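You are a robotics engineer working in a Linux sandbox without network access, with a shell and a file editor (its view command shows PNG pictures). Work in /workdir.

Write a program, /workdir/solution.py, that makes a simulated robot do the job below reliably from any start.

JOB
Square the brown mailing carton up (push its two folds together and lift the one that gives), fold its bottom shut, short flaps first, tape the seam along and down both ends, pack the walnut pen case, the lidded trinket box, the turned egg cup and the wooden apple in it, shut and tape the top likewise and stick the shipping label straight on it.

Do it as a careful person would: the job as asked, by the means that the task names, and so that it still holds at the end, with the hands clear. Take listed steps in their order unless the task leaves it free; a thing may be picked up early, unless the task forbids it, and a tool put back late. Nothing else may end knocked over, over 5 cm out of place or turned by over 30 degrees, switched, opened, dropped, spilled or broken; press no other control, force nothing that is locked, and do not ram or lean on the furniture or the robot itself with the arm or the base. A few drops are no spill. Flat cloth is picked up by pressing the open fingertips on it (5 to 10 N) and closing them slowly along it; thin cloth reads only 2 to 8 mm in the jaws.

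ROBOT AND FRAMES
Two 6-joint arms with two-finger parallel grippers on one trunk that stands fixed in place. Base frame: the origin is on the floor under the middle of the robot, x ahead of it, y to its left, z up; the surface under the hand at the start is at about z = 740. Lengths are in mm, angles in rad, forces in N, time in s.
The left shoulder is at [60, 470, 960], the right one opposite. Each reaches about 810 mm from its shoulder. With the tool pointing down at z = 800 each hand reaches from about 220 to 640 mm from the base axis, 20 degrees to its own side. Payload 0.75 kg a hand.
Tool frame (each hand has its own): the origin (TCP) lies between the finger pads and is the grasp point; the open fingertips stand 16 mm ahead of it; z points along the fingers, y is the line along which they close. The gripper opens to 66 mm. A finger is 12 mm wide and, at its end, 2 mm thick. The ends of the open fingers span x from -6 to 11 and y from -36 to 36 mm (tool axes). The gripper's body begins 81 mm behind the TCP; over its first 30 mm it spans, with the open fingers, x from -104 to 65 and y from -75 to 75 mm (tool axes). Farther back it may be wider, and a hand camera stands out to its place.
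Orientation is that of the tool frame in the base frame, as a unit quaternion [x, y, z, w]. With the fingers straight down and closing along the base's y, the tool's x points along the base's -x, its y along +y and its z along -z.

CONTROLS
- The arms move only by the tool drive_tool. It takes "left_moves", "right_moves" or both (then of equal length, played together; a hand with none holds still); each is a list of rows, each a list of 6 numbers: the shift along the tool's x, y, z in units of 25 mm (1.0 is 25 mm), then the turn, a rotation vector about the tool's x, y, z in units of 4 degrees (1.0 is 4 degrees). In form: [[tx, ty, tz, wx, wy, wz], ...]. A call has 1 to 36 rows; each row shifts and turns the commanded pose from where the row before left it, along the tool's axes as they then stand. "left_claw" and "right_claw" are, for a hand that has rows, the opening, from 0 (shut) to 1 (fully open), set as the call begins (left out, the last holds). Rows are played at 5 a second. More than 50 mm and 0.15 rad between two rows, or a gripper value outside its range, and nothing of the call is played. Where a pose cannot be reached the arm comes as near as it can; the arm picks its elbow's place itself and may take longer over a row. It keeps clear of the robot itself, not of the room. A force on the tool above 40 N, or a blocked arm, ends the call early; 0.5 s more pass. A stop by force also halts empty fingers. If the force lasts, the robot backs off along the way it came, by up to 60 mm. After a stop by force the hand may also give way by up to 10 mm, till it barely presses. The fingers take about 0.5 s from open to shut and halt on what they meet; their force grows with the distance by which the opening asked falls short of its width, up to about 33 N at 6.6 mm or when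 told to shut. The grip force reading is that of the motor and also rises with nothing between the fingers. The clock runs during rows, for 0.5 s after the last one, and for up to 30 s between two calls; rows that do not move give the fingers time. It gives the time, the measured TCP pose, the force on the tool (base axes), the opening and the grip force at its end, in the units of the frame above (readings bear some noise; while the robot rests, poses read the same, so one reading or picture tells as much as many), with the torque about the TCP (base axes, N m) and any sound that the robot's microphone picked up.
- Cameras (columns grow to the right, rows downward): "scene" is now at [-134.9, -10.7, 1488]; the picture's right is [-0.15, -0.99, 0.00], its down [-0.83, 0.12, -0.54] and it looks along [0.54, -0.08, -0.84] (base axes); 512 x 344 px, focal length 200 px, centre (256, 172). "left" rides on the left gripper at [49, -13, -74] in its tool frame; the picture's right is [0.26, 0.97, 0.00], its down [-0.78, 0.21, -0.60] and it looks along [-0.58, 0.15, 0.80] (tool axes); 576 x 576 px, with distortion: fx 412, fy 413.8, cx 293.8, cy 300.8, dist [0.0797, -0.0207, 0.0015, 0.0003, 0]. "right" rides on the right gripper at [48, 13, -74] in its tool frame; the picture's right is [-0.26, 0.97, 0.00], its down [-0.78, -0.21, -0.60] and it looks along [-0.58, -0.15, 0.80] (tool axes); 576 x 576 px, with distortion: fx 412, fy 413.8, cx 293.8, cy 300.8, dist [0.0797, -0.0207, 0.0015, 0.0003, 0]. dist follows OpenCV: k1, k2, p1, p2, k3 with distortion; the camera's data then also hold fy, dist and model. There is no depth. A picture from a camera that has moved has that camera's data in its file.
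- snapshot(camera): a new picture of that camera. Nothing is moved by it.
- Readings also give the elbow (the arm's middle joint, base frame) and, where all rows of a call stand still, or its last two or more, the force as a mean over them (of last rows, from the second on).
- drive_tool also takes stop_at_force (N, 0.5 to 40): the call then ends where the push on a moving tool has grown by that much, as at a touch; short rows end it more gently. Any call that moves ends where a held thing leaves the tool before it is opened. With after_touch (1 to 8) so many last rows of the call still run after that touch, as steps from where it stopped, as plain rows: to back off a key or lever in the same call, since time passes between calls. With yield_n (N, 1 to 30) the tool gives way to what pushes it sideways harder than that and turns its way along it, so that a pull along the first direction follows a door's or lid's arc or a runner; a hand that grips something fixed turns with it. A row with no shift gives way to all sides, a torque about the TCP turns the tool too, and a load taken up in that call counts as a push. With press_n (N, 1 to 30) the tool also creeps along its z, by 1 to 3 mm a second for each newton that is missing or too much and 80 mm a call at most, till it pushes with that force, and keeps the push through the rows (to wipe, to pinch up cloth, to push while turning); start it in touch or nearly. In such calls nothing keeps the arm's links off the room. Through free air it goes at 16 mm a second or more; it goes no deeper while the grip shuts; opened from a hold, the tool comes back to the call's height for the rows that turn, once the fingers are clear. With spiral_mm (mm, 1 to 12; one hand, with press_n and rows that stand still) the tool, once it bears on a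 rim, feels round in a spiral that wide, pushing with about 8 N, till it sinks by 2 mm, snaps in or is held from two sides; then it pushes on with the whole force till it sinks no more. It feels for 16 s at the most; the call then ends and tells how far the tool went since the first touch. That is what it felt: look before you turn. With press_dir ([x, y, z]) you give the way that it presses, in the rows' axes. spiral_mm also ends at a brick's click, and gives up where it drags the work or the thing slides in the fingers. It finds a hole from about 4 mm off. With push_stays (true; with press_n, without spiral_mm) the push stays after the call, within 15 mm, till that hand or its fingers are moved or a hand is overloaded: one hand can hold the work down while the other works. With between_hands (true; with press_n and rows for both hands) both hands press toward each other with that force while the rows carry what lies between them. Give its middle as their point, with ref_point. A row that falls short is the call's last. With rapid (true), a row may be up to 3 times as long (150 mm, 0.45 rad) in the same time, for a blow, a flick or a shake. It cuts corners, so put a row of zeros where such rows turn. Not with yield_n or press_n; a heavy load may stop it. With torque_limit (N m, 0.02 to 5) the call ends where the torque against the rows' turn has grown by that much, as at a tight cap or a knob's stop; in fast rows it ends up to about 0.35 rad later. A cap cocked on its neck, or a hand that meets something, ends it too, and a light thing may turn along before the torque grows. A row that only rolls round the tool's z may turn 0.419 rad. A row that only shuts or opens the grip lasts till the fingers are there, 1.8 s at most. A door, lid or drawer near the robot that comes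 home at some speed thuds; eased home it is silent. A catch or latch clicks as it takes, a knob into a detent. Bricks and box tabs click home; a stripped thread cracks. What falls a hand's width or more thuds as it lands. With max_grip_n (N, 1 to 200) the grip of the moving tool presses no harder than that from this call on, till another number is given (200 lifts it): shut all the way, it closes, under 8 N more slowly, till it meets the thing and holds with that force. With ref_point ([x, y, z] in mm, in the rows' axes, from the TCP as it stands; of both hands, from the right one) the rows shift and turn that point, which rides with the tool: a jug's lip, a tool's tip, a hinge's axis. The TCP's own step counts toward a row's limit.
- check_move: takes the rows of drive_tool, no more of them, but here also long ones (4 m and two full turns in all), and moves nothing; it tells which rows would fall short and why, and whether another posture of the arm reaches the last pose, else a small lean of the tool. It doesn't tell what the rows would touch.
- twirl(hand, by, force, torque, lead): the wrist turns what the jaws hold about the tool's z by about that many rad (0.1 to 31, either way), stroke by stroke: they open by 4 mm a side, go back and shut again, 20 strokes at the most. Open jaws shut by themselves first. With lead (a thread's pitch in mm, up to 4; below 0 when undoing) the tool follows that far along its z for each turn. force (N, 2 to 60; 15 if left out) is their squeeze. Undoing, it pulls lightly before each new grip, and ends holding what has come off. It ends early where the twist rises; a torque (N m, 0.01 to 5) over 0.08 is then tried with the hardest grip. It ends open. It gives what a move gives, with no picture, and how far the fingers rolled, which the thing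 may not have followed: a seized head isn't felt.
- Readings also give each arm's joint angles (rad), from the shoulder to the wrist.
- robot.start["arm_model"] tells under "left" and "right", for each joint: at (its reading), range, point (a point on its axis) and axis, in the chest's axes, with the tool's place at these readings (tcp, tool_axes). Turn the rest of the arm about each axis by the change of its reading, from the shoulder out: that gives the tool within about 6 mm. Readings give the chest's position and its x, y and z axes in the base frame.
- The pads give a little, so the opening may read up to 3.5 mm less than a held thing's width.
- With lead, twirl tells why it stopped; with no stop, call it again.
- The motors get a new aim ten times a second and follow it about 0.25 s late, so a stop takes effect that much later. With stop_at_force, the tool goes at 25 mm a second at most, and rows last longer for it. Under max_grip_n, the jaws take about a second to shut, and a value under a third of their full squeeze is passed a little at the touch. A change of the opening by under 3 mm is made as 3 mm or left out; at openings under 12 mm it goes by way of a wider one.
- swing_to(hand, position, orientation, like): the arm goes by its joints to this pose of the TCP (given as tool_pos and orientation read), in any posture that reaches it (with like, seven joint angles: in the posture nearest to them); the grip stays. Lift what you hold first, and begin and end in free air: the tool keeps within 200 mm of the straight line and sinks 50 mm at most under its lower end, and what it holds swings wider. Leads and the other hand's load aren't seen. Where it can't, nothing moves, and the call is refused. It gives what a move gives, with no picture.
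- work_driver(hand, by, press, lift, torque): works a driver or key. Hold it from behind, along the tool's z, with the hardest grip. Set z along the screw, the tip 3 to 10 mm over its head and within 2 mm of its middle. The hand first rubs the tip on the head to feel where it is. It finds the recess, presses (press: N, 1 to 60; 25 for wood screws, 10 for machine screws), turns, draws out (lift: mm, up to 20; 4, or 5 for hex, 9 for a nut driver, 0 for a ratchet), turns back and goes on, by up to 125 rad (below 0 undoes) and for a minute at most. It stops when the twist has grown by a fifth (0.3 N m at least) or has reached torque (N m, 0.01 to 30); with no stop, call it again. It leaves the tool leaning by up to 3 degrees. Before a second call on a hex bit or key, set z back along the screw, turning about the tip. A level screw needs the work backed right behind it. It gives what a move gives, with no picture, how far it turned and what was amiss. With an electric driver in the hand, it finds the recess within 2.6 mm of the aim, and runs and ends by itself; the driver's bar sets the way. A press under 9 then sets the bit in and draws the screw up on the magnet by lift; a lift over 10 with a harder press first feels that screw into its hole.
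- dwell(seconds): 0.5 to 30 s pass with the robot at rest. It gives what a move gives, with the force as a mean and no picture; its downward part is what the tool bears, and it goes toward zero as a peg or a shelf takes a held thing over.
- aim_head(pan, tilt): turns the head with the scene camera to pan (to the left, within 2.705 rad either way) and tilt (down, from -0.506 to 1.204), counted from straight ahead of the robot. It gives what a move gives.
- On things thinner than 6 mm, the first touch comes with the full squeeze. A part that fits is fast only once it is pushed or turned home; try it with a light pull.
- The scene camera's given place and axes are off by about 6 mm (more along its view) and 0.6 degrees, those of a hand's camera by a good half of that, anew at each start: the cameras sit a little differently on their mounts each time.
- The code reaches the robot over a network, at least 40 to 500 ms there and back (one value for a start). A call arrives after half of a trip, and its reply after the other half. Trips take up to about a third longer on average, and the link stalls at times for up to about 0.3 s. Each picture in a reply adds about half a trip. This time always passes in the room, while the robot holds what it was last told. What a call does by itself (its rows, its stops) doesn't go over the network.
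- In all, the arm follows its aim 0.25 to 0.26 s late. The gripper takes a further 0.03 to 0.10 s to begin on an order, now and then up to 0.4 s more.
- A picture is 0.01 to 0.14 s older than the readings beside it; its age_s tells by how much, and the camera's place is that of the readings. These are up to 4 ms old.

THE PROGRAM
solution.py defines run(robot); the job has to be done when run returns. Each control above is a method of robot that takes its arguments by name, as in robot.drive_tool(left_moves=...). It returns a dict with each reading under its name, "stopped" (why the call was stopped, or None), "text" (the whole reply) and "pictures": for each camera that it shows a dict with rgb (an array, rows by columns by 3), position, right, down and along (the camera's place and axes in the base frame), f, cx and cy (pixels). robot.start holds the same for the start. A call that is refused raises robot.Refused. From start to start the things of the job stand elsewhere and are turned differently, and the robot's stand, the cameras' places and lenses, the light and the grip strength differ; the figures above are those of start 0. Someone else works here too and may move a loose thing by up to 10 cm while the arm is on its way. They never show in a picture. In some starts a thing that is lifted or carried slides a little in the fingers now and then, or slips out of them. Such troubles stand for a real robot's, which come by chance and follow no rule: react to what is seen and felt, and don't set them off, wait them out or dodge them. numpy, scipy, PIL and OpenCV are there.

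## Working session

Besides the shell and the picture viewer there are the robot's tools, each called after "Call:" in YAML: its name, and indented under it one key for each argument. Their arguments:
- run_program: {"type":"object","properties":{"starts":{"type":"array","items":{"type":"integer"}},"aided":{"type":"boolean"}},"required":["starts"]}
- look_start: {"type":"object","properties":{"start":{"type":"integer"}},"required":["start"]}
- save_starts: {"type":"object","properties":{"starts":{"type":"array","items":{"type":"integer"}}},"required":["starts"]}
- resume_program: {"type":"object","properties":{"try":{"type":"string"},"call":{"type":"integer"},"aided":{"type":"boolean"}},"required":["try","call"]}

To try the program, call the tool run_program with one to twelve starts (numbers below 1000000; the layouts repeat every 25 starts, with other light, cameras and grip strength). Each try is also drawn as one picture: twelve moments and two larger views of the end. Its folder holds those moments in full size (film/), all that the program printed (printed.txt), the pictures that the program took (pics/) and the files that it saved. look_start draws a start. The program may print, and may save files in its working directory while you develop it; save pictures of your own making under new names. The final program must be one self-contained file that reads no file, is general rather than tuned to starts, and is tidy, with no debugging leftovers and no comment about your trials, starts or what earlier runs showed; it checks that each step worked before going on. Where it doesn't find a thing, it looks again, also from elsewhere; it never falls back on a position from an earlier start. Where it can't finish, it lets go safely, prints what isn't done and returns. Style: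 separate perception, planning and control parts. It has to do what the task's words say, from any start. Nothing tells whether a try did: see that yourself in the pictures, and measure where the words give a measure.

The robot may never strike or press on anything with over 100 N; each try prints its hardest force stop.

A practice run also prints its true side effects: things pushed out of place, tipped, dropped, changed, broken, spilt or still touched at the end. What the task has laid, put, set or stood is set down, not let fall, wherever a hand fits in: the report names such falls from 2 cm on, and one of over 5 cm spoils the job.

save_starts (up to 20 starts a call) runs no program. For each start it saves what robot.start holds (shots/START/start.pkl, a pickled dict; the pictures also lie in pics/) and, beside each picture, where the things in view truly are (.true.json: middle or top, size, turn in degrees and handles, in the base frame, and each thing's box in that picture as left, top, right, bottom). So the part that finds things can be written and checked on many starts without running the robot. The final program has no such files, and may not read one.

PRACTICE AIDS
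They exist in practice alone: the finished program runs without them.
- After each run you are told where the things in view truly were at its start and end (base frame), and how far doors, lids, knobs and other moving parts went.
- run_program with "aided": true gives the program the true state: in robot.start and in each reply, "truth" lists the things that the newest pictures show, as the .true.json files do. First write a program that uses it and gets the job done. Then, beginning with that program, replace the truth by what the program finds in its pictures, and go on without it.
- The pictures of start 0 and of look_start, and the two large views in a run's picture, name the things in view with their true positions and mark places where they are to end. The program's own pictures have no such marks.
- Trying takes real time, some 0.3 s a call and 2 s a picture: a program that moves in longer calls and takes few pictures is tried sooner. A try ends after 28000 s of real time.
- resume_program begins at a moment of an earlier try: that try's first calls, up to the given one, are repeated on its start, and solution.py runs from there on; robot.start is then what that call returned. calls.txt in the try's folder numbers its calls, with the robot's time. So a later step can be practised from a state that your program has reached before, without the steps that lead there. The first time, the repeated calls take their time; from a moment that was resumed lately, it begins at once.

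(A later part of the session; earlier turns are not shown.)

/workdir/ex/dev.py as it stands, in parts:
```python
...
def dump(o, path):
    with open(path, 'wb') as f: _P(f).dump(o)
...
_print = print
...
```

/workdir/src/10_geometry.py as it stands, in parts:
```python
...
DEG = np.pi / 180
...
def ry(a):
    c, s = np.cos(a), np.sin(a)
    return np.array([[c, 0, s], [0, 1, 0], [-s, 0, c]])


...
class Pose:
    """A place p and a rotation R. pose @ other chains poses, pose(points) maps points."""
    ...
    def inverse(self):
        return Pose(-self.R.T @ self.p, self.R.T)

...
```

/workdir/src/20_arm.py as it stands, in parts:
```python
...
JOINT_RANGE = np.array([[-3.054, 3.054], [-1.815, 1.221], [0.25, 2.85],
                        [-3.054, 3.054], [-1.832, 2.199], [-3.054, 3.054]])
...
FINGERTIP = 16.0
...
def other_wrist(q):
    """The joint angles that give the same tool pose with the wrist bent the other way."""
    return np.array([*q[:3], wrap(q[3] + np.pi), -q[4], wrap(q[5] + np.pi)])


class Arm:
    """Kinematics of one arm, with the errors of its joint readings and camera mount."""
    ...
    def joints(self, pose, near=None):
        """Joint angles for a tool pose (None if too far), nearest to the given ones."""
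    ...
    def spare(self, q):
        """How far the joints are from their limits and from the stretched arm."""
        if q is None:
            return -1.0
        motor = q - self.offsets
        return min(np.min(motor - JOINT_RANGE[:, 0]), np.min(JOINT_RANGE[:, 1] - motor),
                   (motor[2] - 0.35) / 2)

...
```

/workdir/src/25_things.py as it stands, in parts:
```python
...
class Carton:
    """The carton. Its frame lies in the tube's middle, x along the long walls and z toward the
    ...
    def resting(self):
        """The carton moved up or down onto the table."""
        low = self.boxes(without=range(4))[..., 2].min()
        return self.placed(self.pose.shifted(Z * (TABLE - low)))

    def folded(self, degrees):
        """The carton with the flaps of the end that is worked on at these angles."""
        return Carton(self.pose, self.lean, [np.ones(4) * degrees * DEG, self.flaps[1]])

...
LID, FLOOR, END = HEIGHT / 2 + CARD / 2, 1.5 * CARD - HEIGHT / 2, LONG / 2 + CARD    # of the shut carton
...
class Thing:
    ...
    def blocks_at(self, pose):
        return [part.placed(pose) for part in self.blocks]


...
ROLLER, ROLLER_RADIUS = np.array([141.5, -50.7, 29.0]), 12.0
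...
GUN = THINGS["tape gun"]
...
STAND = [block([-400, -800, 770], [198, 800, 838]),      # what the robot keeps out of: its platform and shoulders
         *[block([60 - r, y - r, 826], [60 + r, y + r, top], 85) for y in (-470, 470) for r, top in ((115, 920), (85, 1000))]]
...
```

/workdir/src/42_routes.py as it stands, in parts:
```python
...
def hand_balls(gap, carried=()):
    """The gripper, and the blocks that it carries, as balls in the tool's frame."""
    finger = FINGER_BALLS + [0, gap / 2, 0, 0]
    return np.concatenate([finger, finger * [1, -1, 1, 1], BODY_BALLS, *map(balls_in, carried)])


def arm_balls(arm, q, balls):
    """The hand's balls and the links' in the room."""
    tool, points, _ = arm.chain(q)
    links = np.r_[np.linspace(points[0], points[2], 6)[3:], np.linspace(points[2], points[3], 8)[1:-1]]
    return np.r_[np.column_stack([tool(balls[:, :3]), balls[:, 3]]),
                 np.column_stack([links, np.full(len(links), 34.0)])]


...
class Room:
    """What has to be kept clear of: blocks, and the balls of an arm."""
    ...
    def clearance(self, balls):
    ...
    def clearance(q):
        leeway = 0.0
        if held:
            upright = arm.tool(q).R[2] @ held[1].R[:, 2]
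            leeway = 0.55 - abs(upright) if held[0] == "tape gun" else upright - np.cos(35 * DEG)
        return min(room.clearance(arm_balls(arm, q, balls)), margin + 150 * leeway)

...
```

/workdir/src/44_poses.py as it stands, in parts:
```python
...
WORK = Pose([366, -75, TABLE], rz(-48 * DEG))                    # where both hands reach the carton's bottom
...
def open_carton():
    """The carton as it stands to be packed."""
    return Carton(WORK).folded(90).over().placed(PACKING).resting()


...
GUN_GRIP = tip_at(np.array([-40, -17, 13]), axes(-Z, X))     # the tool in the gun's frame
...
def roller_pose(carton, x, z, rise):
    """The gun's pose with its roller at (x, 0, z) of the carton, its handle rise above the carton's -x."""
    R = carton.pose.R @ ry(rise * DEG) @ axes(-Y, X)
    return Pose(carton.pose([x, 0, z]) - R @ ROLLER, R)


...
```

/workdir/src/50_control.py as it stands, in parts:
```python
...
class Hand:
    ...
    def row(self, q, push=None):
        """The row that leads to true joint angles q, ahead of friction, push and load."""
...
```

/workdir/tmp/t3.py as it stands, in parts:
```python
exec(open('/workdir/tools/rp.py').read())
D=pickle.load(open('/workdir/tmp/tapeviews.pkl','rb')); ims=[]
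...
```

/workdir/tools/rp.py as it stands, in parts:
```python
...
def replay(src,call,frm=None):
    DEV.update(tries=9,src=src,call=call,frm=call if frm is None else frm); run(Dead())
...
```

```bash
cd /workdir && tail -8 runs/072_start10/log.txt | cut -c1-260; sed -n 1,175p src/42_routes.py
```

```text
673 t1038 take_gun:2214<tape:2857 | r [ 455.5 -550.1  905.9] lag [-0.   0.4  1.9] F [ 0  0 -6] push [0. 0. 0.] gap 21.8
673 WAY tape the seam room 28 cost 6 right
674 t1046 begin:1984<__init__:2617 | r [ 646.7 -537.3 1115.3] lag [ 0.1 -1.6  7.1] F [ 5  0 -4] push [0. 0. 0.] gap 21.8
675 STOP stopped (right hand): the held thing left the tool; the commanded pose is now the measured one
675 PRINT Trouble with the step 'tape the bottom': the right arm did not swing through.
675   at attempt:2876 > tape:2858 > __init__:2617 > begin:1984 > go:1979 > travel:1836 > swing:1848
675 PRINT failed at call 675
675 PRINT ended at call 675
# ======================================================================================
# Planning: keeping clear
# ======================================================================================

# Balls (x, y, z, radius) that cover a finger, counted from its inner face, and the gripper's body.
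FINGER_BALLS = np.array([[3.8, 2, 11, 5], [4, 4, 2, 9], [4, 7, -12, 13], [-7, 12, -28, 13],
                         [11, 12, -28, 13], [-15, 16, -45, 15], [15, 16, -45, 15],
                         [-8, 16, -68, 16], [8, 16, -68, 16]])
BODY_BALLS = np.array([[x, y, -92, 18] for x in (-20, 12) for y in (-62, -31, 0, 31, 62)]
                      + [[x, y, -122, 25] for x in (-81, -53) for y in (-10, 10)]
                      + [[54, -10, -86, 19], [54, 10, -86, 19], [-10, 0, -122, 33],
                         [0, 0, -165, 38], [0, 0, -200, 40]])
FINGERS = 2 * len(FINGER_BALLS)


def balls_in(part):
    """Balls that cover a block."""
    radius = max(part.size.min() * 0.62, 14.0)
    counts = np.ceil(part.size / (1.62 * radius)).astype(int)
    grid = itertools.product(*[((np.arange(n) + 0.5) / n - 0.5) * s for n, s in zip(counts, part.size)])
    centres = part.pose(list(grid))
    return np.column_stack([centres, np.full(len(centres), radius)])


def hand_balls(gap, carried=()):
    """The gripper, and the blocks that it carries, as balls in the tool's frame."""
    finger = FINGER_BALLS + [0, gap / 2, 0, 0]
    return np.concatenate([finger, finger * [1, -1, 1, 1], BODY_BALLS, *map(balls_in, carried)])


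def arm_balls(arm, q, balls):
    """The hand's balls and the links' in the room."""
    tool, points, _ = arm.chain(q)
    links = np.r_[np.linspace(points[0], points[2], 6)[3:], np.linspace(points[2], points[3], 8)[1:-1]]
    return np.r_[np.column_stack([tool(balls[:, :3]), balls[:, 3]]),
                 np.column_stack([links, np.full(len(links), 34.0)])]


def dots(places):
    """Places as balls without a radius."""
    return np.pad(places, ((0, 0), (0, 1)))


def ball_gap(some, others):
    return np.min(cdist(some[:, :3], others[:, :3]) - some[:, 3:] - others[:, 3])


class Room:
    """What has to be kept clear of: blocks, and the balls of an arm."""

    def __init__(self, blocks, other=None):
        self.centres = np.array([part.pose.p for part in blocks])
        self.turns = np.array([part.pose.R for part in blocks])
        self.halves = np.array([part.size / 2 for part in blocks])
        self.rounding = np.array([[part.rounding] for part in blocks])
        self.other = other

    def clearance(self, balls):
        local = (balls[None, :, :3] - self.centres[:, None]) @ self.turns
        beyond = np.abs(local) - self.halves[:, None]
        x, y, z = beyond[..., 0] + self.rounding, beyond[..., 1] + self.rounding, beyond[..., 2]
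        side = np.hypot(np.maximum(x, 0), np.maximum(y, 0)) + np.minimum(np.maximum(x, y), 0) - self.rounding
        distance = np.hypot(np.maximum(side, 0), np.maximum(z, 0)) + np.minimum(np.maximum(side, z), 0)
        least = np.min(distance - balls[:, 3])
        if self.other is not None:
            least = min(least, ball_gap(balls, self.other) - 10)
        return least


def plan_route(arm, balls, start, goal, room, held=None, margin=22.0):
    """Sets of joint angles from start to goal between which the arm keeps clear. What it holds (name,
    pose on the tool) is kept upright; the gun on edge, as it would twist in the fingers if flat."""
    reach = np.array([600, 600, 450, 250, 250, 150.0])

    def clearance(q):
        leeway = 0.0
        if held:
            upright = arm.tool(q).R[2] @ held[1].R[:, 2]
            leeway = 0.55 - abs(upright) if held[0] == "tape gun" else upright - np.cos(35 * DEG)
        return min(room.clearance(arm_balls(arm, q, balls)), margin + 150 * leeway)

    def length(corners):
        return sum(np.linalg.norm((b - a) * reach) for a, b in zip(corners, corners[1:]))

    ends = [(q, clearance(q) - 2) for q in (start, goal)]

    def free(a, b):
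        count = int(length([a, b]) / 14) + 2
        for k in sorted(range(1, count + 1), key=lambda k: (k < count, -(k & -k))):
            q = a + (b - a) * k / count
            if clearance(q) < min(margin, *[room + 0.1 * length([q, end]) for end, room in ends]):
                return False
        return True

    def ways_out(q):
        tool = arm.tool(q)
        for back, up in ((0, 0), (50, 0), (0, 70), (60, 60), (0, 150), (120, 0), (50, 170), (30, 260)):
            out = arm.joints(tool.backed(back).shifted(Z * up), q)
            if back + up == 0:
                yield [q]
            elif arm.spare(out) > 0 and out[4] * np.sign(q[4]) > 0.2 and free(q, out):
                yield [q, out]

    def shortened(corners):
        kept = [0]
        while kept[-1] < len(corners) - 1:
            kept.append(next(k for k in range(len(corners) - 1, 0, -1)
                             if k == kept[-1] + 1 or free(corners[kept[-1]], corners[k])))
        return [corners[k] for k in kept]

    if free(start, goal):
        return [start, goal]
    trees = [list(ways_out(start)), list(ways_out(goal))]
    for first, last in sorted(itertools.product(*trees), key=lambda pair: length(pair[0] + pair[1][::-1])):
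        if free(first[-1], last[-1]):
            return first + last[::-1]

    # Trees of ways grow from both ends, toward postures chosen by chance, till they meet.
    rng, found = np.random.default_rng(0), []
    for attempt in range(4000):
        tree, opposite = trees if attempt % 2 else trees[::-1]
        spread = np.array([0.5, 0.5, 0.5, 0.9, 0.7, 1.0]) * min(0.5 + attempt / 800, 1.5)
        target = start + (goal - start) * rng.uniform() + spread * rng.normal(size=6) - [0, 0.3, 0, 0, 0, 0]
        branch = min(tree, key=lambda way: length([way[-1], target]))
        q = branch[-1] + (target - branch[-1]) * min(1, rng.uniform(60, 400) / length([branch[-1], target]))
        if arm.spare(q) > 0.02 and abs(q[4]) > 0.25 and free(branch[-1], q):
            tree.append(branch + [q])
            mate = min(opposite, key=lambda way: length([way[-1], q]))
            if free(q, mate[-1]):
                found.append(shortened((tree[-1] + mate[::-1])[::1 if attempt % 2 else -1]))
        if len(found) >= 5 or found and attempt > 600:
            return min(found, key=length)
    raise Failed(f"the {arm.name} arm finds no clear way to {np.round(arm.tool(goal).p)}")


class Way:
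    """Poses that an arm's tool is to pass with the fingers gap apart. start holds the joint
    angles for the first one. room is the least distance (mm) on the way from an obstacle, from
    the end of the arm's reach, or between the gripper's body and the table."""

    def __init__(self, arm, poses, gap, balls, room, cost=0.0, detail=None):
        self.arm, self.poses, self.gap, self.cost, self.detail = arm, poses, gap, cost, detail
        self.start, self.room, self.balls, chosen = None, -1000.0, [], None
        first = arm.joints(poses[0])
        for penalty in () if first is None else (0, 12):
            path = [other_wrist(first) if penalty else first]
            while len(path) < len(poses) and path[-1] is not None:
                path.append(arm.joints(poses[len(path)], path[-1]))
            if path[-1] is None:
                return
            if len(path) < 2 or np.abs(np.diff(path, axis=0)).max() < 1.3:
                spare = min(200 * min(min(arm.spare(q), abs(q[4]) - 0.15) for q in path), 60)
                if min(spare, 25) - penalty > min(self.room, 25):
                    chosen, self.start, self.room = path, path[0], spare
            if self.room > 13:
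                break
        if self.room > 0:
            self.balls = [arm_balls(arm, q, balls) for q in chosen]
            body = np.concatenate([each[FINGERS:FINGERS + len(BODY_BALLS)] for each in self.balls])
            self.room = min(self.room, room.clearance(np.concatenate(self.balls)),
                            np.min(body[:, 2] - body[:, 3]) - TABLE)

    def __getitem__(self, index):
        return self.poses[index]


def best_way(arm, options, gap, room, carried=(), enough=25.0):
    """Of options (cost, poses, detail), the way with the most room for its cost, or None."""
    best, top, balls = None, -np.inf, hand_balls(gap, carried)
    for cost, poses, detail in options:
        if enough - cost > top:
            way = Way(arm, poses, gap, balls, room, cost, detail)
            if way.room > 0 and min(way.room, enough) - cost > top:
                best, top = way, min(way.room, enough) - cost
    return best
```

```bash
cd /workdir && grep -l "held thing left" runs/*/log.txt runs/*/calls.txt 2>/dev/null | head -20; for f in $(grep -l "held thing left" runs/*/log.txt); do echo $f; grep -B3 "held thing left" $f | cut -c1-150; done 2>/dev/null | head -60; for d in runs/0[5-7]*; do [ -f $d/log.txt ] && echo "$(basename $d) gun $(grep -c 'take_gun:[0-9]*<.*F.*gap 2[0-9]' $d/log.txt) items $(grep -c ' put_down.*gap' $d/log.txt | awk '{print int($1/3)}') slip $(grep -c 'slipped\|has slid' $d/log.txt)"; done | awk '{split($1,a,"start"); g[a[2]]+=$3; i[a[2]]+=$5; s[a[2]]+=$7} END{for(k in g) printf "s%s g%d i%d sl%d; ",k,g[k],i[k],s[k]}'
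```

```text
runs/066_start4/log.txt
runs/071_start10/log.txt
runs/071_start4/log.txt
runs/072_start10/log.txt
runs/066_start4/log.txt
86 t194 settle:1884<move_item:2144 | r [365.3 167.8 765.9] lag [-1.9 -1.6 -3.2] F [ 0  1 -2] push [0. 0. 0.] gap 65.7
87 t195 claw:1887<grip_on:2109 | r [365.  169.6 769.6] lag [-1.5 -3.4 -6.9] F [ 2  2 -3] push [0. 0. 0.] gap 51.7
88 t197 move_item:2146<put_aside:2255 | r [363.3 165.4 802.8] lag [0.2 0.8 4.9] F [ 2  6 -2] push [0. 0. 0.] gap 52.8
89 STOP stopped in row 1 (right hand): the held thing left the tool; the commanded pose is now the measured one
89 t198 begin:1961<put_down:2152 | r [362.7 164.4 806.3] lag [0. 0. 0.] F [-1 -4  0] push [0. 0. 0.] gap 0.0
89 PRINT Trouble with the step 'make room': the move was stopped (stopped in row 1 (right hand): the held thing left the tool; the commanded pose is n
runs/071_start10/log.txt
975 t1510 take_gun:2207<tape:2832 | r [ 454.1 -548.3  905.3] lag [-0.7 -0.6  2.5] F [ 2 -2 -8] push [0. 0. 0.] gap 21.8
975 WAY tape the seam room 11 cost 17 right
976 t1518 begin:1977<__init__:2612 | r [ 672.2 -477.9 1029.8] lag [ 0.3 -0.7  4.5] F [ 0 -1 -2] push [0. 0. 0.] gap 21.8
978 STOP stopped in row 8 (right hand): the held thing left the tool; the commanded pose is now the measured one
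978 t1521 begin:1977<__init__:2612 | r [ 593.4 -339.8  972.2] lag [0. 0. 0.] F [ 0  0 -1] push [0. 0. 0.] gap 0.0
978 PRINT Trouble with the step 'tape the top': a move was stopped (stopped in row 8 (right hand): the held thing left the tool; the commanded pose is
runs/071_start4/log.txt
1031 t1799 settle:1898<take_gun:2202 | r [ 406.3 -550.   803.6] lag [-0.6  0.2  0.4] F [0 0 1] push [0. 0. 0.] gap 49.8
1032 t1800 take_gun:2203<tape:2832 | r [ 406.  -549.8  768.8] lag [-0.2 -0.1  0.2] F [1 0 2] push [0. 0. 0.] gap 49.8
1033 t1802 claw:1903<grip_on:2131 | r [ 405.7 -549.7  767.5] lag [ 0.1 -0.2  1.5] F [ 1 -2  7] push [0. 0. 0.] gap 21.7
1034 STOP stopped in row 7 (right hand): the held thing left the tool; the commanded pose is now the measured one
1034 t1805 take_gun:2207<tape:2832 | r [ 422.4 -558.3  816.7] lag [0. 0. 0.] F [0 0 0] push [0. 0. 0.] gap 0.0
1034 PRINT Trouble with the step 'tape the top': a move was stopped (stopped in row 7 (right hand): the held thing left the tool; the commanded pose i
runs/072_start10/log.txt
673 t1038 take_gun:2214<tape:2857 | r [ 455.5 -550.1  905.9] lag [-0.   0.4  1.9] F [ 0  0 -6] push [0. 0. 0.] gap 21.8
673 WAY tape the seam room 28 cost 6 right
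674 t1046 begin:1984<__init__:2617 | r [ 646.7 -537.3 1115.3] lag [ 0.1 -1.6  7.1] F [ 5  0 -4] push [0. 0. 0.] gap 21.8
675 STOP stopped (right hand): the held thing left the tool; the commanded pose is now the measured one
s0 g7 i21 sl0; s1 g1 i6 sl0; s2 g2 i10 sl0; s3 g6 i10 sl0; s4 g10 i13 sl0; s5 g0 i2 sl0; s6 g4 i16 sl0; s7 g0 i4 sl0; s8 g14 i19 sl0; s9 g5 i8 sl0; s10 g11 i15 sl0; s11 g0 i6 sl0; s17 g0 i0 sl0; 
```

```bash
cd /workdir && sed -n 1,168p src/46_planner.py
```

```text
# ======================================================================================
# Planning: the hands' ways for each part of the job
# ======================================================================================


class Planner:
    """Chooses ways for the two arms among the given blocks. Raises Failed where there is none."""

    def __init__(self, left, right, blocks):
        self.left, self.right, self.blocks = left, right, list(blocks)

    def way(self, what, arms, options, gap, parts=(), carried=(), enough=25.0):
        """The best of options (cost, poses, detail) for one of the arms, clear of parts too."""
        room, options = Room(self.blocks + list(parts)), list(options)
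        ways = [best_way(arm, options, gap, room, carried, enough) for arm in arms]
        if not any(ways):
            raise Failed(f"there is no room or reach to {what}")
        return max(filter(None, ways), key=lambda way: min(way.room, enough) - way.cost)

    def viewing(self, arms, target, distance, directions, parts):
        """A pose, if there is one, from which a hand's camera sees target, in one of the directions from it."""
        ways = []
        for arm in arms:
            options = [(k, [looking(arm, target + distance * unit(direction), target, up, 22 * DEG)], None)
                       for k, direction in enumerate(directions) for up in (Z, X, -X, Y, -Y)
                       if abs(unit(direction) @ up) < 0.95]
            ways.append(best_way(arm, options, FULL_GAP, Room(self.blocks + parts), enough=40))
        return max(filter(None, ways), key=lambda way: min(way.room, 40) - way.cost, default=None)

    # ---- the carton

    def sliding(self, start, goal, lean=FLAT_LEAN):
        """The open fingertips that press the carton flat and take it from start to goal: on its middle, or to
        turn it, on its end."""
        x, across = (75 + SHORT * np.cos(lean), X) if start.apart(goal)[1] > DEG else (SHORT / 2, Y)
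        spots = [tip_at(np.array([x, 0, 11]), axes(-Z, sign * across)) for sign in SIGNS]
        options = [(0, [(start @ spot).backed(55 + SHORT * np.sin(lean)), start @ spot, goal @ spot], None) for spot in spots]
        return self.way("slide the carton", [self.right, self.left], options, FULL_GAP)

    def squaring(self, place, lean=2):
        """The ways of the hand that stops the left fold and of the one that lifts the right, from lean
        on. They cost the more, the longer the lever is on which the soft first joint has to push."""
        stop = [stop_pose(place, lean, 18, 70), stop_pose(place, lean), stop_pose(place, 90), stop_pose(place, 90).backed(170)]
        first = fold_pose(place, lean).shifted(8 * place.R[:, 0])
        lift = ([first.shifted(70 * Z), first] + [fold_pose(place, each) for each in (25, 50, 78) if each > lean]
                + [fold_pose(place, 78, 5), fold_pose(place, 90, 35)] + [overfold_pose(place, each) for each in (90, 115, 145)])
        ways = []
        for what, arm, poses, gap in (("stop the left fold", self.left, stop, 0),
                                      ("lift the right fold", self.right, lift, FULL_GAP)):
            lever = abs((poses[1].p - arm.shoulder) @ place.R[:, 1])
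            ways.append(self.way(what, [arm], [(0.4 * max(lever - 375, 0), poses, None)], gap))
        return ways

    def standing_up(self, carton):
        """A pinch of the lying carton's upper wall that stands it at the place of work."""
        goal = carton.placed(work_place(carton)).resting()
        path, options = carry_path(carton, goal, [45, 45, 45, 42, 38, 32, 26, 20, 16]), []
        for sign in SIGNS:
            grip = carton.placed(Pose()).hinge(2) @ Pose([0, 0, -3], axes(-Z, sign * X))
            poses = (drawn_back(carton.pose @ grip, ((105, 36), (50, 27), (25, 16)), -carton.pose.R[:, 0])
                     + [pose @ grip for pose in path]
                     + drawn_back(goal.pose @ grip, ((50, 10), (105, 25)), goal.pose.R[:, 0]))
            options.append((0, poses, goal))
        return self.way("stand the carton up", [self.right], options, 56)

    def tipping(self, carton):
        """The two hands' ways that clasp the carton's ends and lay it on its side. Their detail is
        the outward direction of the wall at each pose."""
        path, ways = carry_path(carton, carton.placed(TIPPED).resting(), [22] * 9), []
        for arm, end in ((self.left, -1), (self.right, 1)):
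            options = []
            for roll, first, last in itertools.product(range(0, 360, 30), *[(0, -14, 14)] * 2):
                tilts = np.interp(np.arange(len(path)), [1, len(path) - 2], [first, last]) * DEG
                toward = rx(roll * DEG) @ Y
                poses = [pose @ tip_at(np.array([end * END, -24, 26]),
                                       axes(np.sin(tilt) * toward - end * np.cos(tilt) * X, toward),
                                       x=3.8 + 4.6 * np.clip(tilt / 0.1, -1, 1))
                         for pose, tilt in zip(path, tilts)]
                options.append((0.1 * abs(first - last), [poses[0].backed(25)] + poses + [poses[-1].backed(25)],
                                [end * pose.R[:, 0] for pose in path]))
            ways.append(self.way("tip the carton over", [arm], options, 36))
        return ways

    def spreading(self, carton):
        """The ways that push both long flaps out from inside, opposite each other."""
        pairs = []
        for along in (55, 65, 45, 35):
            ways = []
            for arm, k, sign in ((self.left, 2, 1), (self.right, 0, -1)):
                poses = [flap_spread(carton, k, angle, sign * along)
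                         for angle in np.linspace(carton.flaps[0, k] / DEG + 14, -120, 10)]
                ways.append(best_way(arm, [(0.4 * abs(along - 55), [poses[0].shifted(45 * Z)] + poses, None)], 0,
                                     Room(self.blocks + carton.blocks(without=[k]))))
            pairs += [ways] * all(ways)
        if not pairs:
            raise Failed("there is no room or reach to spread the flaps")
        return max(pairs, key=lambda ways: min(min(way.room, 20) - way.cost for way in ways))

    def raising(self, carton):
        """The pinches that bring the spread long flaps upright again."""
        ways = []
        for arm, k in ((self.left, 2), (self.right, 0)):
            options = []
            for sign, side in itertools.product(SIGNS, (30, 15, 45)):
                poses = [flap_pinch(carton, k, angle, (50, FLAP - 24), side, sign)
                         for angle in np.linspace(carton.flaps[0, k] / DEG, 10, 9)]
                options.append((0.3 * abs(side - 30), [poses[0].backed(50)] + poses, None))
            ways.append(self.way("raise the flaps", [arm], options, 26, carton.blocks(without=[k])))
        return ways

    def folding_short(self, carton):
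        """The strokes that fold both short flaps: the left with shut fingers, the right with one
        of its open ones, so that it ends as a wedge between the flaps. They are offset so as to
        push the tube square."""
        angles, parts = (-25, -10, 10, 30, 50, 70, 92), carton.blocks(without=[1, 3])
        shut, spread, offset = [], [], np.clip(1.2 * (90 - carton.lean / DEG), -6, 6)
        for sign, most in itertools.product(SIGNS, (80, 70, 60)):
            stages = zip(angles, (51, 51, 51, 51, 48, 45, 42), np.minimum((80, 80, 75, 58, 46, 42, 42), most))
            shut.append((0.5 * (80 - most), flap_stroke(carton, 3, offset + 22, stages, sign * X), None))
            stages = zip(angles, (51, 51, 51, 51, 56, 61, 63), np.minimum((80, 80, 72, 55, 36, 16, 0), most))
            spread.append((0.5 * (80 - most), flap_stroke(carton, 1, offset - 22, stages, sign * X, sign * 34), None))
        parts = [part for part in parts if part.size[0] > SHORT + 10]
        return (self.way("fold the near short flap", [self.left], shut, 0, parts),
                self.way("fold the far short flap", [self.right], spread, FULL_GAP, parts))

    def pinching_long(self, carton):
        """The left hand's pinch on the end of its long flap, which folds that over the short ones."""
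        options = []
        for side, sign in itertools.product((90, 80, 70, 60), SIGNS):
            spot = ry(side * DEG) @ [0, 0, -26] + [LONG / 2 - 2.5, 0, FLAP - 14 * (side / 90) ** 2]
            poses = [flap_pinch(carton, 2, angle, spot[::2], side, sign)
                     for angle in [*np.linspace(carton.flaps[0, 2] / DEG, 62, 9), 40]]
            options.append((0.15 * abs(90 - side), [poses[0].backed(45)] + poses + [poses[-1].backed(45)], None))
        return self.way("pinch the long flap", [self.left], options, 24)

    def pushing_long(self, carton, along, gap):
        """The right hand's stroke that folds the other long flap, at that place along it."""
        angles, options = np.linspace(min(carton.flaps[0, 0] / DEG, 30) - 16, 92, 9), []
        for most, sign in itertools.product((36, 28, 20), SIGNS):
            stages = zip(angles, np.linspace(56, 52, 9), np.clip(85 - angles, 6, most))
            options.append((0.8 * (36 - most), flap_stroke(carton, 0, along, stages, sign * Y), None))
        return self.way("fold the long flap", [self.right], options, gap)

    def holding_shut(self, carton):
        """The left hand's stroke that presses its long flap down with one finger, and ends with the other
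        finger across the seam."""
        options = [(0.3 * (45 - most), [
            tips_on_flap(carton, 2, angle, (72, 53), carton.pose.R @ rx(-min(90 - angle, most) * DEG) @ ry(-15 * DEG) @ axes(-Z, -X), y=18)
            for angle in range(0, 91, 15)], None) for most in (45, 35, 25)]
        return self.way("hold the flaps down", [self.left], options, 34)

    def holding_aside(self, carton):
        """The left hand's way down on its long flap, out of the gun's path."""
        pose = tip_at(carton.pose([-60, 58, LID]), carton.pose.R @ rx(-35 * DEG) @ axes(-Z, -Y), x=-0.8)
        return self.way("hold the carton", [self.left], [(0, [pose.shifted(25 * Z), pose], None)], 40)

    # ---- tape and label

    def taking_gun(self, pose, grip=GUN_GRIP):
        """The way that lifts the gun. Its detail is the gun's pose once the fingers have shut,
        which turns it a little where the wrist can't roll to suit it."""
        options = []
        for swerve, pull, twist in itertools.product((0, 30, 60, 90), (0, 30, 60), (0, 4, -4, 8, -8, 12, -12)):
            held = pose.turned(Z * twist * DEG, pose(grip.p))
            poses = [(held @ grip).backed(110)] + [each @ grip for each in gun_lift(held, pull, swerve)]
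            options.append((0.1 * (pull + swerve) + abs(twist), poses, held))
        return self.way("take the tape gun", [self.right], options, 50, enough=15)
```

```bash
cd /workdir && sed -n 1,124p src/44_poses.py; sed -n 225,367p src/46_planner.py
```

```text
# ======================================================================================
# Planning: where the tool stands against the things (angles in degrees)
# ======================================================================================

WORK = Pose([366, -75, TABLE], rz(-48 * DEG))                    # where both hands reach the carton's bottom
PACKING = Pose([380, -85, TABLE], WORK.R)                        # and its top
TIPPED = Pose([390, -130, TABLE], rz(-68 * DEG) @ rx(-SQUARE))   # where it lies while it is turned over
PARKED = {"left": np.array([0.11, -0.22, 1.5, 0.62, 1.78, -1.48]),       # out of the way, watching the carton
          "right": np.array([-0.4, -0.26, 1.53, 0.57, 2.0, -1.85])}
SIGNS = (1, -1)
SPREAD = np.array([-68, 0, -68, 0])                              # the flaps while the carton is packed
UPRIGHT_GRIPS, ALL_GRIPS = (0, 8, 14, 20, 28), (0, 10, 20, 30, 40, 50)    # tilts of the tool

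# The places in the carton, from its floor's middle. The gripper only fits in near the middle,
# so the last two items stand on the pen case.
SLOTS = {"pen case": (0, -9, 0), "trinket box": (0, 43, 0), "egg cup": (36, -9, 26), "apple": (-34, -9, 26)}


def open_carton():
    """The carton as it stands to be packed."""
    return Carton(WORK).folded(90).over().placed(PACKING).resting()


def work_place(carton):
    return PACKING if carton.flaps[1, 0] > 1 else WORK


def slot(carton, name):
    """An item's place in the carton, as a list of goals (cost, pose)."""
    return [(0, carton.pose @ Pose(np.add(SLOTS[name], FLOOR * Z)))]


def tip_at(point, R, x=3.8, y=0.0, z=FINGERTIP):
    """The tool pose with orientation R whose spot (x, y, z) lies at point."""
    return Pose(point - R @ [x, y, z], R)


def edge_at(point, R, depth, sign=-1):
    """As tip_at, for the fingers' edge that faces sign * x, depth behind the tips."""
    return tip_at(point, R, 3.8 + sign * (4.6 + 0.36 * depth), z=FINGERTIP - depth)


def swung(place, by):
    """The flat carton's place once it has been turned by its right end."""
    return place.turned(by * Z, place(45 * X))


def stop_pose(place, lean, out=2, height=2):
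    """The shut fingers on the table, as a stop for the left fold. They tilt away as the wall rises."""
    R = place.R @ ry(-np.interp(lean, [45, 76], [30, 44]) * DEG) @ axes(-Z, -Y)
    return tip_at(place([-LONG / 2 - 1 - out, -36, height]), R, y=-2)


def fold_pose(place, lean, tilt=None, rolled=0.0):
    """The open fingers' edges on the right fold, the tool tilted over the carton by tilt. Rolled (up
    to 1), only the near finger bears on it, and more steeply from above."""
    tilt = np.interp(lean, [10, 60, 78], [-10, -25, -30]) if tilt is None else tilt
    fold = [LONG / 2 + 1 + SHORT * np.cos(lean * DEG), 10 * rolled - 44, 4.3 + SHORT * np.sin(lean * DEG)]
    depth = np.interp(lean, [2, 60], [7, 12]) + 10 * rolled
    R = place.R @ ry(-tilt * DEG) @ axes(-Z, X) @ rz(48 * rolled * DEG)
    return tip_at(place(fold), R, -0.8 - 0.38 * depth, 34 + 10 * rolled, FINGERTIP - depth)


def overfold_pose(place, lean):
    """The same beyond square, so steeply that the carton folds rather than slides."""
    return fold_pose(place, lean, np.interp(lean, [115, 142], [48, 40]), 1)


def tips_on_flap(carton, k, angle, spot, R, face=-1, y=0.0):
    """The fingertips on a flap's outer (face -1) or inner face, at spot (along, from the crease)."""
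    flap = carton.flap(k, 0, angle * DEG)
    normal = face * flap.R[:, 1]
    room = CARD / 2 + 4.6 * abs(normal @ R[:, 0]) + (0 if y else 2 * abs(normal @ R[:, 1]))
    return tip_at(flap([spot[0], 0, spot[1]]) + room * normal, R, y=y)


def flap_stroke(carton, k, along, stages, toward, y=0.0):
    """Poses that fold a flap in by its outer face, from stages (angle, distance from the crease,
    lean of the tool). toward is the way of the tool's x in the crease's frame."""
    return [tips_on_flap(carton, k, angle, (along, distance),
                         carton.hinge(k).R @ rx(lean * DEG) @ axes(-Z, toward), y=y)
            for angle, distance, lean in stages]


def flap_spread(carton, k, angle, along):
    """The shut fingers that push a flap out: their edge on its free edge, later their tips on its face."""
    R = carton.hinge(k).R @ rx(np.interp(-angle, [0, 49, 75, 120], [20, 42, 42, 24]) * DEG) @ axes(-Z, Y)
    if angle < -62:
        return tips_on_flap(carton, k, angle, (along, 50), R, 1)
    return edge_at(carton.flap(k, 0, angle * DEG)([along, CARD / 2, FLAP]), R, 21)


def flap_pinch(carton, k, angle, spot, side, sign):
    """The tips on both faces of a flap, coming from its free edge (side 0) or its +x end (90)."""
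    z = ry(side * DEG) @ -Z
    return carton.flap(k, 0, angle * DEG) @ tip_at([spot[0], 0, spot[1]], axes(z, sign * np.cross(Y, z)))


def carry_path(carton, goal, lifts):
    """The carton's poses on its way to goal, its lowest corner lifts above the table meanwhile."""
    corners = carton.placed(Pose()).boxes().reshape(-1, 3)
    between = [carton.pose.toward(goal.pose, share) for share in np.linspace(0, 1, len(lifts))]
    return ([carton.pose] + [pose.shifted(Z * (TABLE + lift - pose(corners)[:, 2].min()))
                             for pose, lift in zip(between, lifts)] + [goal.pose])


def drawn_back(pose, stages, axis):
    """The pose drawn back and leant about its fingertips, for each of stages (distance, lean)."""
    return [pose.backed(back).turned(axis * lean * DEG, pose.backed(back)(FINGERTIP * Z)) for back, lean in stages]


GUN_GRIP = tip_at(np.array([-40, -17, 13]), axes(-Z, X))     # the tool in the gun's frame


def gun_lift(pose, pull, swerve):
    """The lying gun's poses as it is lifted. So that it doesn't twist in the fingers, it is first
    rolled up on edge on its nose, which meanwhile slides nearer by pull and swerves to the right."""
    nose, stages = Pose([150, -62, 0]), ((0, 0, 0), (8, 6, 0), (13, 30, 0.5), (18, 58, 1))
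    raised = [pose @ Pose(np.array([-pull, -swerve, 2]) * share) @ nose
              @ Pose(R=rz(-share * swerve / 190) @ ry(pitch * DEG) @ rx(roll * DEG)) @ nose.inverse()
              for pitch, roll, share in stages]
    return raised + [raised[-1].shifted(55 * Z)]


    def moving(self, thing, pose, goals, parts, tilts, rise=20):
        """The ways that take an item at pose and set it at the best of goals (cost, pose), or None."""
        best, top = None, -np.inf
        for grip, take in self.takes(thing, pose, Room(self.blocks + parts), tilts) if goals else ():
            if 24 - take.cost - goals[0][0] <= top:
                break
            put = self.putting(take.arm, thing, grip, goals, parts, rise)
            if put and put.start[4] * take.start[4] > 0:
                score = min(take.room, 12) + min(put.room, 12) - take.cost - put.cost
                if score > top:
                    best, top = (take, put), score
        return best

    def raking(self, thing, pose, parts):
        """A list with the way, if there is one, of shut fingers that hook behind one end of a long item
        and swing it nearer. Its detail holds the item's poses on the way."""

        def remote(pose):    # how far the wrist has to go to grip it
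            return min(np.linalg.norm(pose(170 * end * X) - self.right.shoulder) for end in SIGNS)

        room, options = Room(self.blocks + parts), []
        for each, end, angle in itertools.product(alike(pose, np.pi), SIGNS, (55, 40, 25)):
            track = [each.turned(-end * a * DEG * Z, each(-60 * end * X)) for a in np.linspace(0, angle, 5)]
            gain = remote(each) - remote(track[-1])
            if gain > angle and room.clearance(dots(np.concatenate([on(thing.skin) for on in track[1:]]))) > 4:
                for tilt, skew, sign in itertools.product((15, 25, 35, 45, 52), (0, 25, -25), SIGNS):
                    hook = edge_at(np.array([52 * end, 20, 26]), rz(skew * DEG) @ rx(tilt * DEG) @ axes(-Z, sign * Y), 16, -sign)
                    behind = hook.shifted(8 * Y)
                    poses = [(each @ behind).shifted(55 * Z), each @ behind, *[on @ hook for on in track[1:]],
                             (track[-1] @ behind).shifted(55 * Z)]
                    options.append((0.5 * tilt + 0.1 * abs(skew) - 0.1 * gain, poses, track))
        return list(filter(None, [best_way(self.right, options, 0, room, enough=15)]))

    def packs_from(self, name, pose, rakes=1):
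        """Whether an item at pose can be packed once the carton stands open, or at least be moved by the right hand."""
        thing, carton = THINGS[name], open_carton().folded(1.2 * SPREAD)
        parts = carton.blocks()
        return (any(take.arm is self.right and take.room > 8
                    for _, take in self.takes(thing, pose, Room(self.blocks + parts), ALL_GRIPS))
                or bool(self.moving(thing, pose, slot(carton, name), parts, UPRIGHT_GRIPS, 100))
                or any(way.room > 8 and self.packs_from(name, way.detail[-1], 0)
                       for way in (self.raking(thing, pose, parts) if thing.symmetry and rakes else ())))


# ======================================================================================
# Planning: the use of the table
# ======================================================================================


def later_ways(planner):
    """The ways and the carton's blocks for all that is done to it once it stands."""
    open_down, open_up = Carton(WORK).resting(), open_carton()
    tipped = open_down.folded(90).placed(TIPPED).resting()
    ways = [*planner.tipping(open_down.folded(90)), planner.standing_up(tipped.over()),
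            *planner.spreading(open_up), *planner.raising(open_up.folded(SPREAD)),
            *planner.folding_short(open_up), planner.pinching_long(open_up), planner.taping(open_up)]
    under_flaps = block([-END - 15, -SHORT - 15, 0], [END + 15, SHORT + 15, HEIGHT]).placed(PACKING)
    return ways, open_down.blocks() + tipped.blocks() + [under_flaps]


def early_ways(planner, places):
    """The same for sliding the flat carton through places, squaring it at the last and standing it up."""
    place = places[-1]
    slid = place @ Pose([-30, 0, 0])
    ways = [*planner.squaring(place), planner.standing_up(lying_carton(slid, SQUARE))]
    cartons = [lying_carton(each, lean * DEG) for each, lean in ((place, 45), (place, 90), (slid, 115), (slid, 145))]
    for start, goal in zip(places, places[1:]):
        ways.append(planner.sliding(start, goal))
        cartons += [lying_carton(start.toward(goal, share), FLAT_LEAN) for share in (0.35, 0.7, 1)]
    return ways, [part for carton in cartons for part in carton.blocks()]


def slidings(start):
    """(cost, places) for the ways to shift and turn the flat carton, cheapest first."""
    plans, askew = [], [wrap(yaw * DEG - start.yaw) for yaw in (-87, -80)]
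    for by in {0.0} | {np.clip(by, -most * DEG, most * DEG) for by in askew for most in (10, 20, 40) if abs(by) > 6 * DEG}:
        turning = (6 + 0.1 * abs(by) / DEG) * bool(by)
        plans.append((turning, [start] + [swung(start, by)] * bool(by)))
        for x, y in itertools.product(range(366, 427, 12), range(-215, -105, 15)):
            place = on_table(x, y, start.yaw + by)
            cost = turning + 6 + 0.03 * (start.apart(place)[0] + np.hypot(x - 400, y + 165))
            plans += [(cost, [start, *between, place]) for between in ([[swung(start, by)], [swung(place, -by)]] if by else [[]])]
    return sorted(plans, key=lambda plan: plan[0])


def swept_room(ways, blocks):
    """The room that ways and blocks take up as low down as things stand."""
    balls = np.concatenate([each for way in ways for each in way.balls])
    return Room(blocks, balls[balls[:, 2] - balls[:, 3] < TABLE + 90])


def intrudes(room, name, pose, margin=12.0):
    return room.clearance(dots(pose(THINGS[name].skin))) < margin


def plan_workplace(left, right, fixtures, table, things, start):
    """Where the flat carton, now at start, is best squared up: the places that it is to be slid to,
    the room that is needed for the job then, and the things that stand in it."""
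    bare = Planner(left, right, fixtures + blocks_of(things, ITEMS))
    stuck = ["label"] + [name for name in ITEMS
                         if not any(bare.takes(THINGS[name], things[name], Room(bare.blocks), ALL_GRIPS))]
    best, least = None, np.inf
    for fixed, extra in ((stuck + ["tape gun"], 0), (stuck, 30)):
        planner = Planner(left, right, fixtures + blocks_of({name: things[name] for name in fixed}))
        later = None
        for cost, places in slidings(start):
            if extra + cost >= least:
                break
            try:
                ways, blocks = early_ways(planner, places)
                later = later or later_ways(planner)
            except Failed:
                continue
            if not any(intrudes(Room(blocks), name, things[name], 6) for name in fixed):
                room = swept_room(ways + later[0], blocks + later[1])
                loose = [name for name in things if name not in fixed and intrudes(room, name, things[name])]
                cost += (extra + 3 * len(loose) + 2 * max(0, 15 - min(way.room for way in ways[:2]))
                         + sum(way.cost for way in ways))
                rooms = [room, Room(planner.blocks + lying_carton(start, FLAT_LEAN).blocks())]
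                if cost < least and ("tape gun" not in loose or free_spots("tape gun", things["tape gun"], table, rooms, 1)):
                    best, least = (places[1:], room, loose), cost
    if best is None:
        raise Failed("there is no place to square the carton up")
    return best


def free_spots(name, pose, table, rooms, count):
    """(cost, pose) for the best places on the table, clear of rooms, where a thing that is now at
    pose could stand. Cheap are those that the right arm, which packs, reaches with ease."""
    thing, shoulder, spots = THINGS[name], Arm("right").shoulder, []
    for x, y in itertools.product(range(240, 660, 20), range(-800, 400, 15)):
        outward = np.array([x, y]) - shoulder[:2]
        cost = np.clip(0.08 * (np.linalg.norm(outward) - 520), 0, 12) + 0.006 * np.hypot(x - pose.p[0], y - pose.p[1])
        yaws = {"pen case": np.arctan2(*outward[::-1]) + np.array([0, 0.5, -0.5, SQUARE]),
                "tape gun": pose.yaw + np.array([0, 0.2, -0.2, -0.4] if outward[1] < 150 else [])}
        spots += [(cost + k, on_table(x, y, yaw)) for k, yaw in enumerate(yaws.get(name, [pose.yaw]))]
    rim = cv2.convexHull(np.float32(thing.skin[thing.skin[:, 2] < 1, :2]))[:, 0]
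    free = ((cost, spot) for cost, spot in sorted(spots, key=lambda each: each[0])
            if all(cv2.pointPolygonTest(table, tuple(spot([*xy, 0])[:2]), True) > 8 for xy in 0.72 * rim)
            and not any(intrudes(room, name, spot, 18) for room in rooms))
    return list(itertools.islice(free, count))
```

```bash
cd /workdir && cat > tmp/t4.py <<'EOF'
import os; os.environ['OLD']='072'
exec(open('/workdir/tools/rp.py').read())
_pw=plan_workplace
def plan_workplace(*a):
    global ARGS; ARGS=a; return _pw(*a)
replay('72_7',171,43)
dump(ARGS,'/workdir/tmp/args7.pkl')
left,right,fixtures,table,things,start=ARGS
_print(start.p,start.yaw/DEG,{k:(v.p[:2],round(v.yaw/DEG)) for k,v in things.items()})
EOF
python3 tmp/t4.py 2>&1 | tail -3; grep "WORKPLACE\|STEP\|TRACK" runs/072_start7/log.txt | cut -c1-200 | head -20
```

```text
failed at call 170
ended at call 171
[ 392.3 -214.6  740. ] -83.69051081452444 {'tape gun': (array([ 464.2, -601.3]), 4), 'label': (array([545.5, -52.2]), 7), 'pen case': (array([ 426.1, -724.5]), 145), 'apple': (array([ 583.3, -496.3]), 15), 'trinket box': (array([ 304.1, -573.9]), 90), 'egg cup': (array([ 262.1, -628.6]), 15)}
0 STEP 0 look round t0
43 STEP 1 make room t91
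46 TRACK track_lean:2374<make_room:2822 [ 381.5 -333.8  745.9] yaw -94.5 lean 2.0 [0. 0. 0. 0.] err [ 0.6 -0.3 -0.3] spread 0.0 yaw -0.1 0.3s
47 WORKPLACE ([(array([ 375.6, -264.6]), -80), (array([ 390., -215.]), -80)], ['trinket box', 'apple', 'pen case', 'egg cup']) 5.4s
137 TRACK track_lean:2374<slide:2356 [ 381.7 -333.9  745.9] yaw -94.6 lean 2.0 [0. 0. 0. 0.] err [ 0.3 -0.7 -0.6] spread 0.5 yaw -0.1 0.3s
154 TRACK track_lean:2374<slide:2356 [ 390.8 -334.5  745.9] yaw -81.3 lean 2.0 [0. 0. 0. 0.] err [-0.1 -0.6 -0.3] spread 0.0 yaw 0.1 0.3s
169 TRACK track_lean:2374<make_room:2822 [ 400.  -284.1  745.9] yaw -83.7 lean 2.0 [0. 0. 0. 0.] err [-0.5 -0.7 -0.3] spread 0.0 yaw -0.2 0.3s
170 WORKPLACE there is no place to square the carton up 2.3s
175 TRACK track_lean:2374<make_room:2822 [ 400.2 -284.3  745.9] yaw -83.7 lean 2.0 [0. 0. 0. 0.] err [-0.3 -0.9 -0.3] spread 0.0 yaw -0.3 0.3s
176 WORKPLACE there is no place to square the carton up 2.2s
181 TRACK track_lean:2374<make_room:2822 [ 400.2 -284.3  745.9] yaw -83.7 lean 2.0 [0. 0. 0. 0.] err [-0.2 -0.9 -0.3] spread 0.0 yaw -0.3 0.3s
182 WORKPLACE there is no place to square the carton up 2.2s
187 TRACK track_lean:2374<make_room:2822 [ 400.  -284.3  745.9] yaw -83.7 lean 2.0 [0. 0. 0. 0.] err [-0.4 -0.9 -0.3] spread 0.0 yaw -0.3 0.2s
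188 WORKPLACE there is no place to square the carton up 2.2s
```

```bash
cd /workdir && cat > tmp/t5.py <<'EOF'
exec(open('/workdir/tools/rp.py').read())
L,R=Arm('left'),Arm('right')
out_=END+ROLLER_RADIUS
def stages(far,near): return [(out_ + 15, 6, 110), (out_, 0, far), (out_, 25, far), (out_, 50, 120), (85, 64, 90), (85, 64, 70), (85, 64, 50),(-90, 64, 50), (-out_, 45, near), (-out_, -4, near), (-out_, -4, 62), (-out_ - 50, 10, 62)]
for nm,c in (('bottom',Carton(WORK).resting().folded(90)),('top',open_carton().folded(90))):
  for tw in (-15,-8,0,8,15):
    grip=GUN_GRIP@Pose(FINGERTIP*Z)@Pose(R=ry(tw*DEG))@Pose(-FINGERTIP*Z)
    S=stages(160 if nm=='bottom' else 138,20); P=[roller_pose(c,*s)@grip for s in S]
    q=other_wrist(R.joints(P[0])); row=[]
    B=hand_balls(21,GUN.blocks_at(grip.inverse()))
    for p in P:
        q2=R.joints(p,q)
        if q2 is None: row.append('--'); continue
        q=q2; lim=np.minimum(q-R.offsets-JOINT_RANGE[:,0],JOINT_RANGE[:,1]-q+R.offsets)
        row.append('%d:%.0f/%.0f/%.0f'%(lim.argmin()+1,200*R.spare(q),200*(abs(q[4])-.15),Room(STAND).clearance(arm_balls(R,q,B))))
    _print(nm,tw,' '.join(row))
_print(JOINT_RANGE)
EOF
python3 tmp/t5.py; sed -n '/def spare/,/^    def /p' src/20_arm.py
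```

```text
bottom -15 5:119/218/85 5:104/232/61 5:116/221/66 3:131/194/92 3:121/170/104 3:121/163/104 3:123/162/102 5:159/165/88 2:130/162/68 2:108/180/25 5:134/202/60 5:143/194/37
bottom -8 3:129/184/91 2:111/221/62 5:126/210/66 3:134/165/96 3:124/128/107 3:125/123/107 3:127/132/104 5:154/152/90 2:127/166/66 2:106/180/29 5:156/180/60 2:143/176/37
bottom 0 3:134/147/96 2:114/211/63 2:129/202/67 3:143/136/99 3:133/79/108 3:133/79/108 3:136/105/106 2:146/145/90 2:119/176/64 2:100/186/34 2:153/160/60 2:136/162/37
bottom 8 3:145/116/100 2:114/205/63 2:128/198/67 3:157/115/101 3:146/30/109 3:147/41/109 3:149/90/107 5:136/148/89 2:105/192/62 2:92/197/37 2:146/147/60 2:128/155/37
bottom 15 3:158/97/101 2:111/204/62 2:125/199/66 3:164/108/102 3:161/-6/109 3:162/26/109 3:165/91/106 2:125/158/87 2:91/210/59 2:81/212/37 2:138/145/60 2:118/158/37
top -15 5:83/253/68 5:80/256/59 5:90/246/62 5:103/233/74 3:115/218/90 3:113/213/92 3:115/210/88 5:138/199/77 2:102/188/4 2:76/203/-45 5:103/233/40 5:116/221/24
top -8 5:115/221/73 5:102/235/61 5:112/225/64 5:133/204/79 3:114/178/97 3:111/174/98 3:114/180/93 5:157/179/79 2:100/186/9 2:75/199/-40 5:129/208/49 2:129/199/24
top 0 3:137/184/79 2:113/211/63 2:128/202/67 3:142/172/84 3:117/129/102 3:115/128/102 3:119/147/97 2:157/163/81 2:96/189/14 2:72/198/-35 2:147/181/51 2:138/177/24
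top 8 3:143/149/84 2:120/191/64 2:134/184/69 3:152/145/88 3:126/80/105 3:124/83/105 3:128/120/100 2:149/155/82 2:89/197/19 2:67/203/-30 2:155/159/51 2:139/162/24
top 15 3:153/123/88 2:124/179/66 2:137/174/70 3:165/129/90 3:137/39/107 3:135/49/106 3:141/106/101 2:140/156/82 2:80/210/24 2:59/212/-25 2:149/147/51 2:131/155/24
[[-3.1  3.1]
 [-1.8  1.2]
 [ 0.2  2.9]
 [-3.1  3.1]
 [-1.8  2.2]
 [-3.1  3.1]]
    def spare(self, q):
        """How far the joints are from their limits and from the stretched arm."""
        if q is None:
            return -1.0
        motor = q - self.offsets
        return min(np.min(motor - JOINT_RANGE[:, 0]), np.min(JOINT_RANGE[:, 1] - motor),
                   (motor[2] - 0.35) / 2)

    def torques(self, q, force, point):
```

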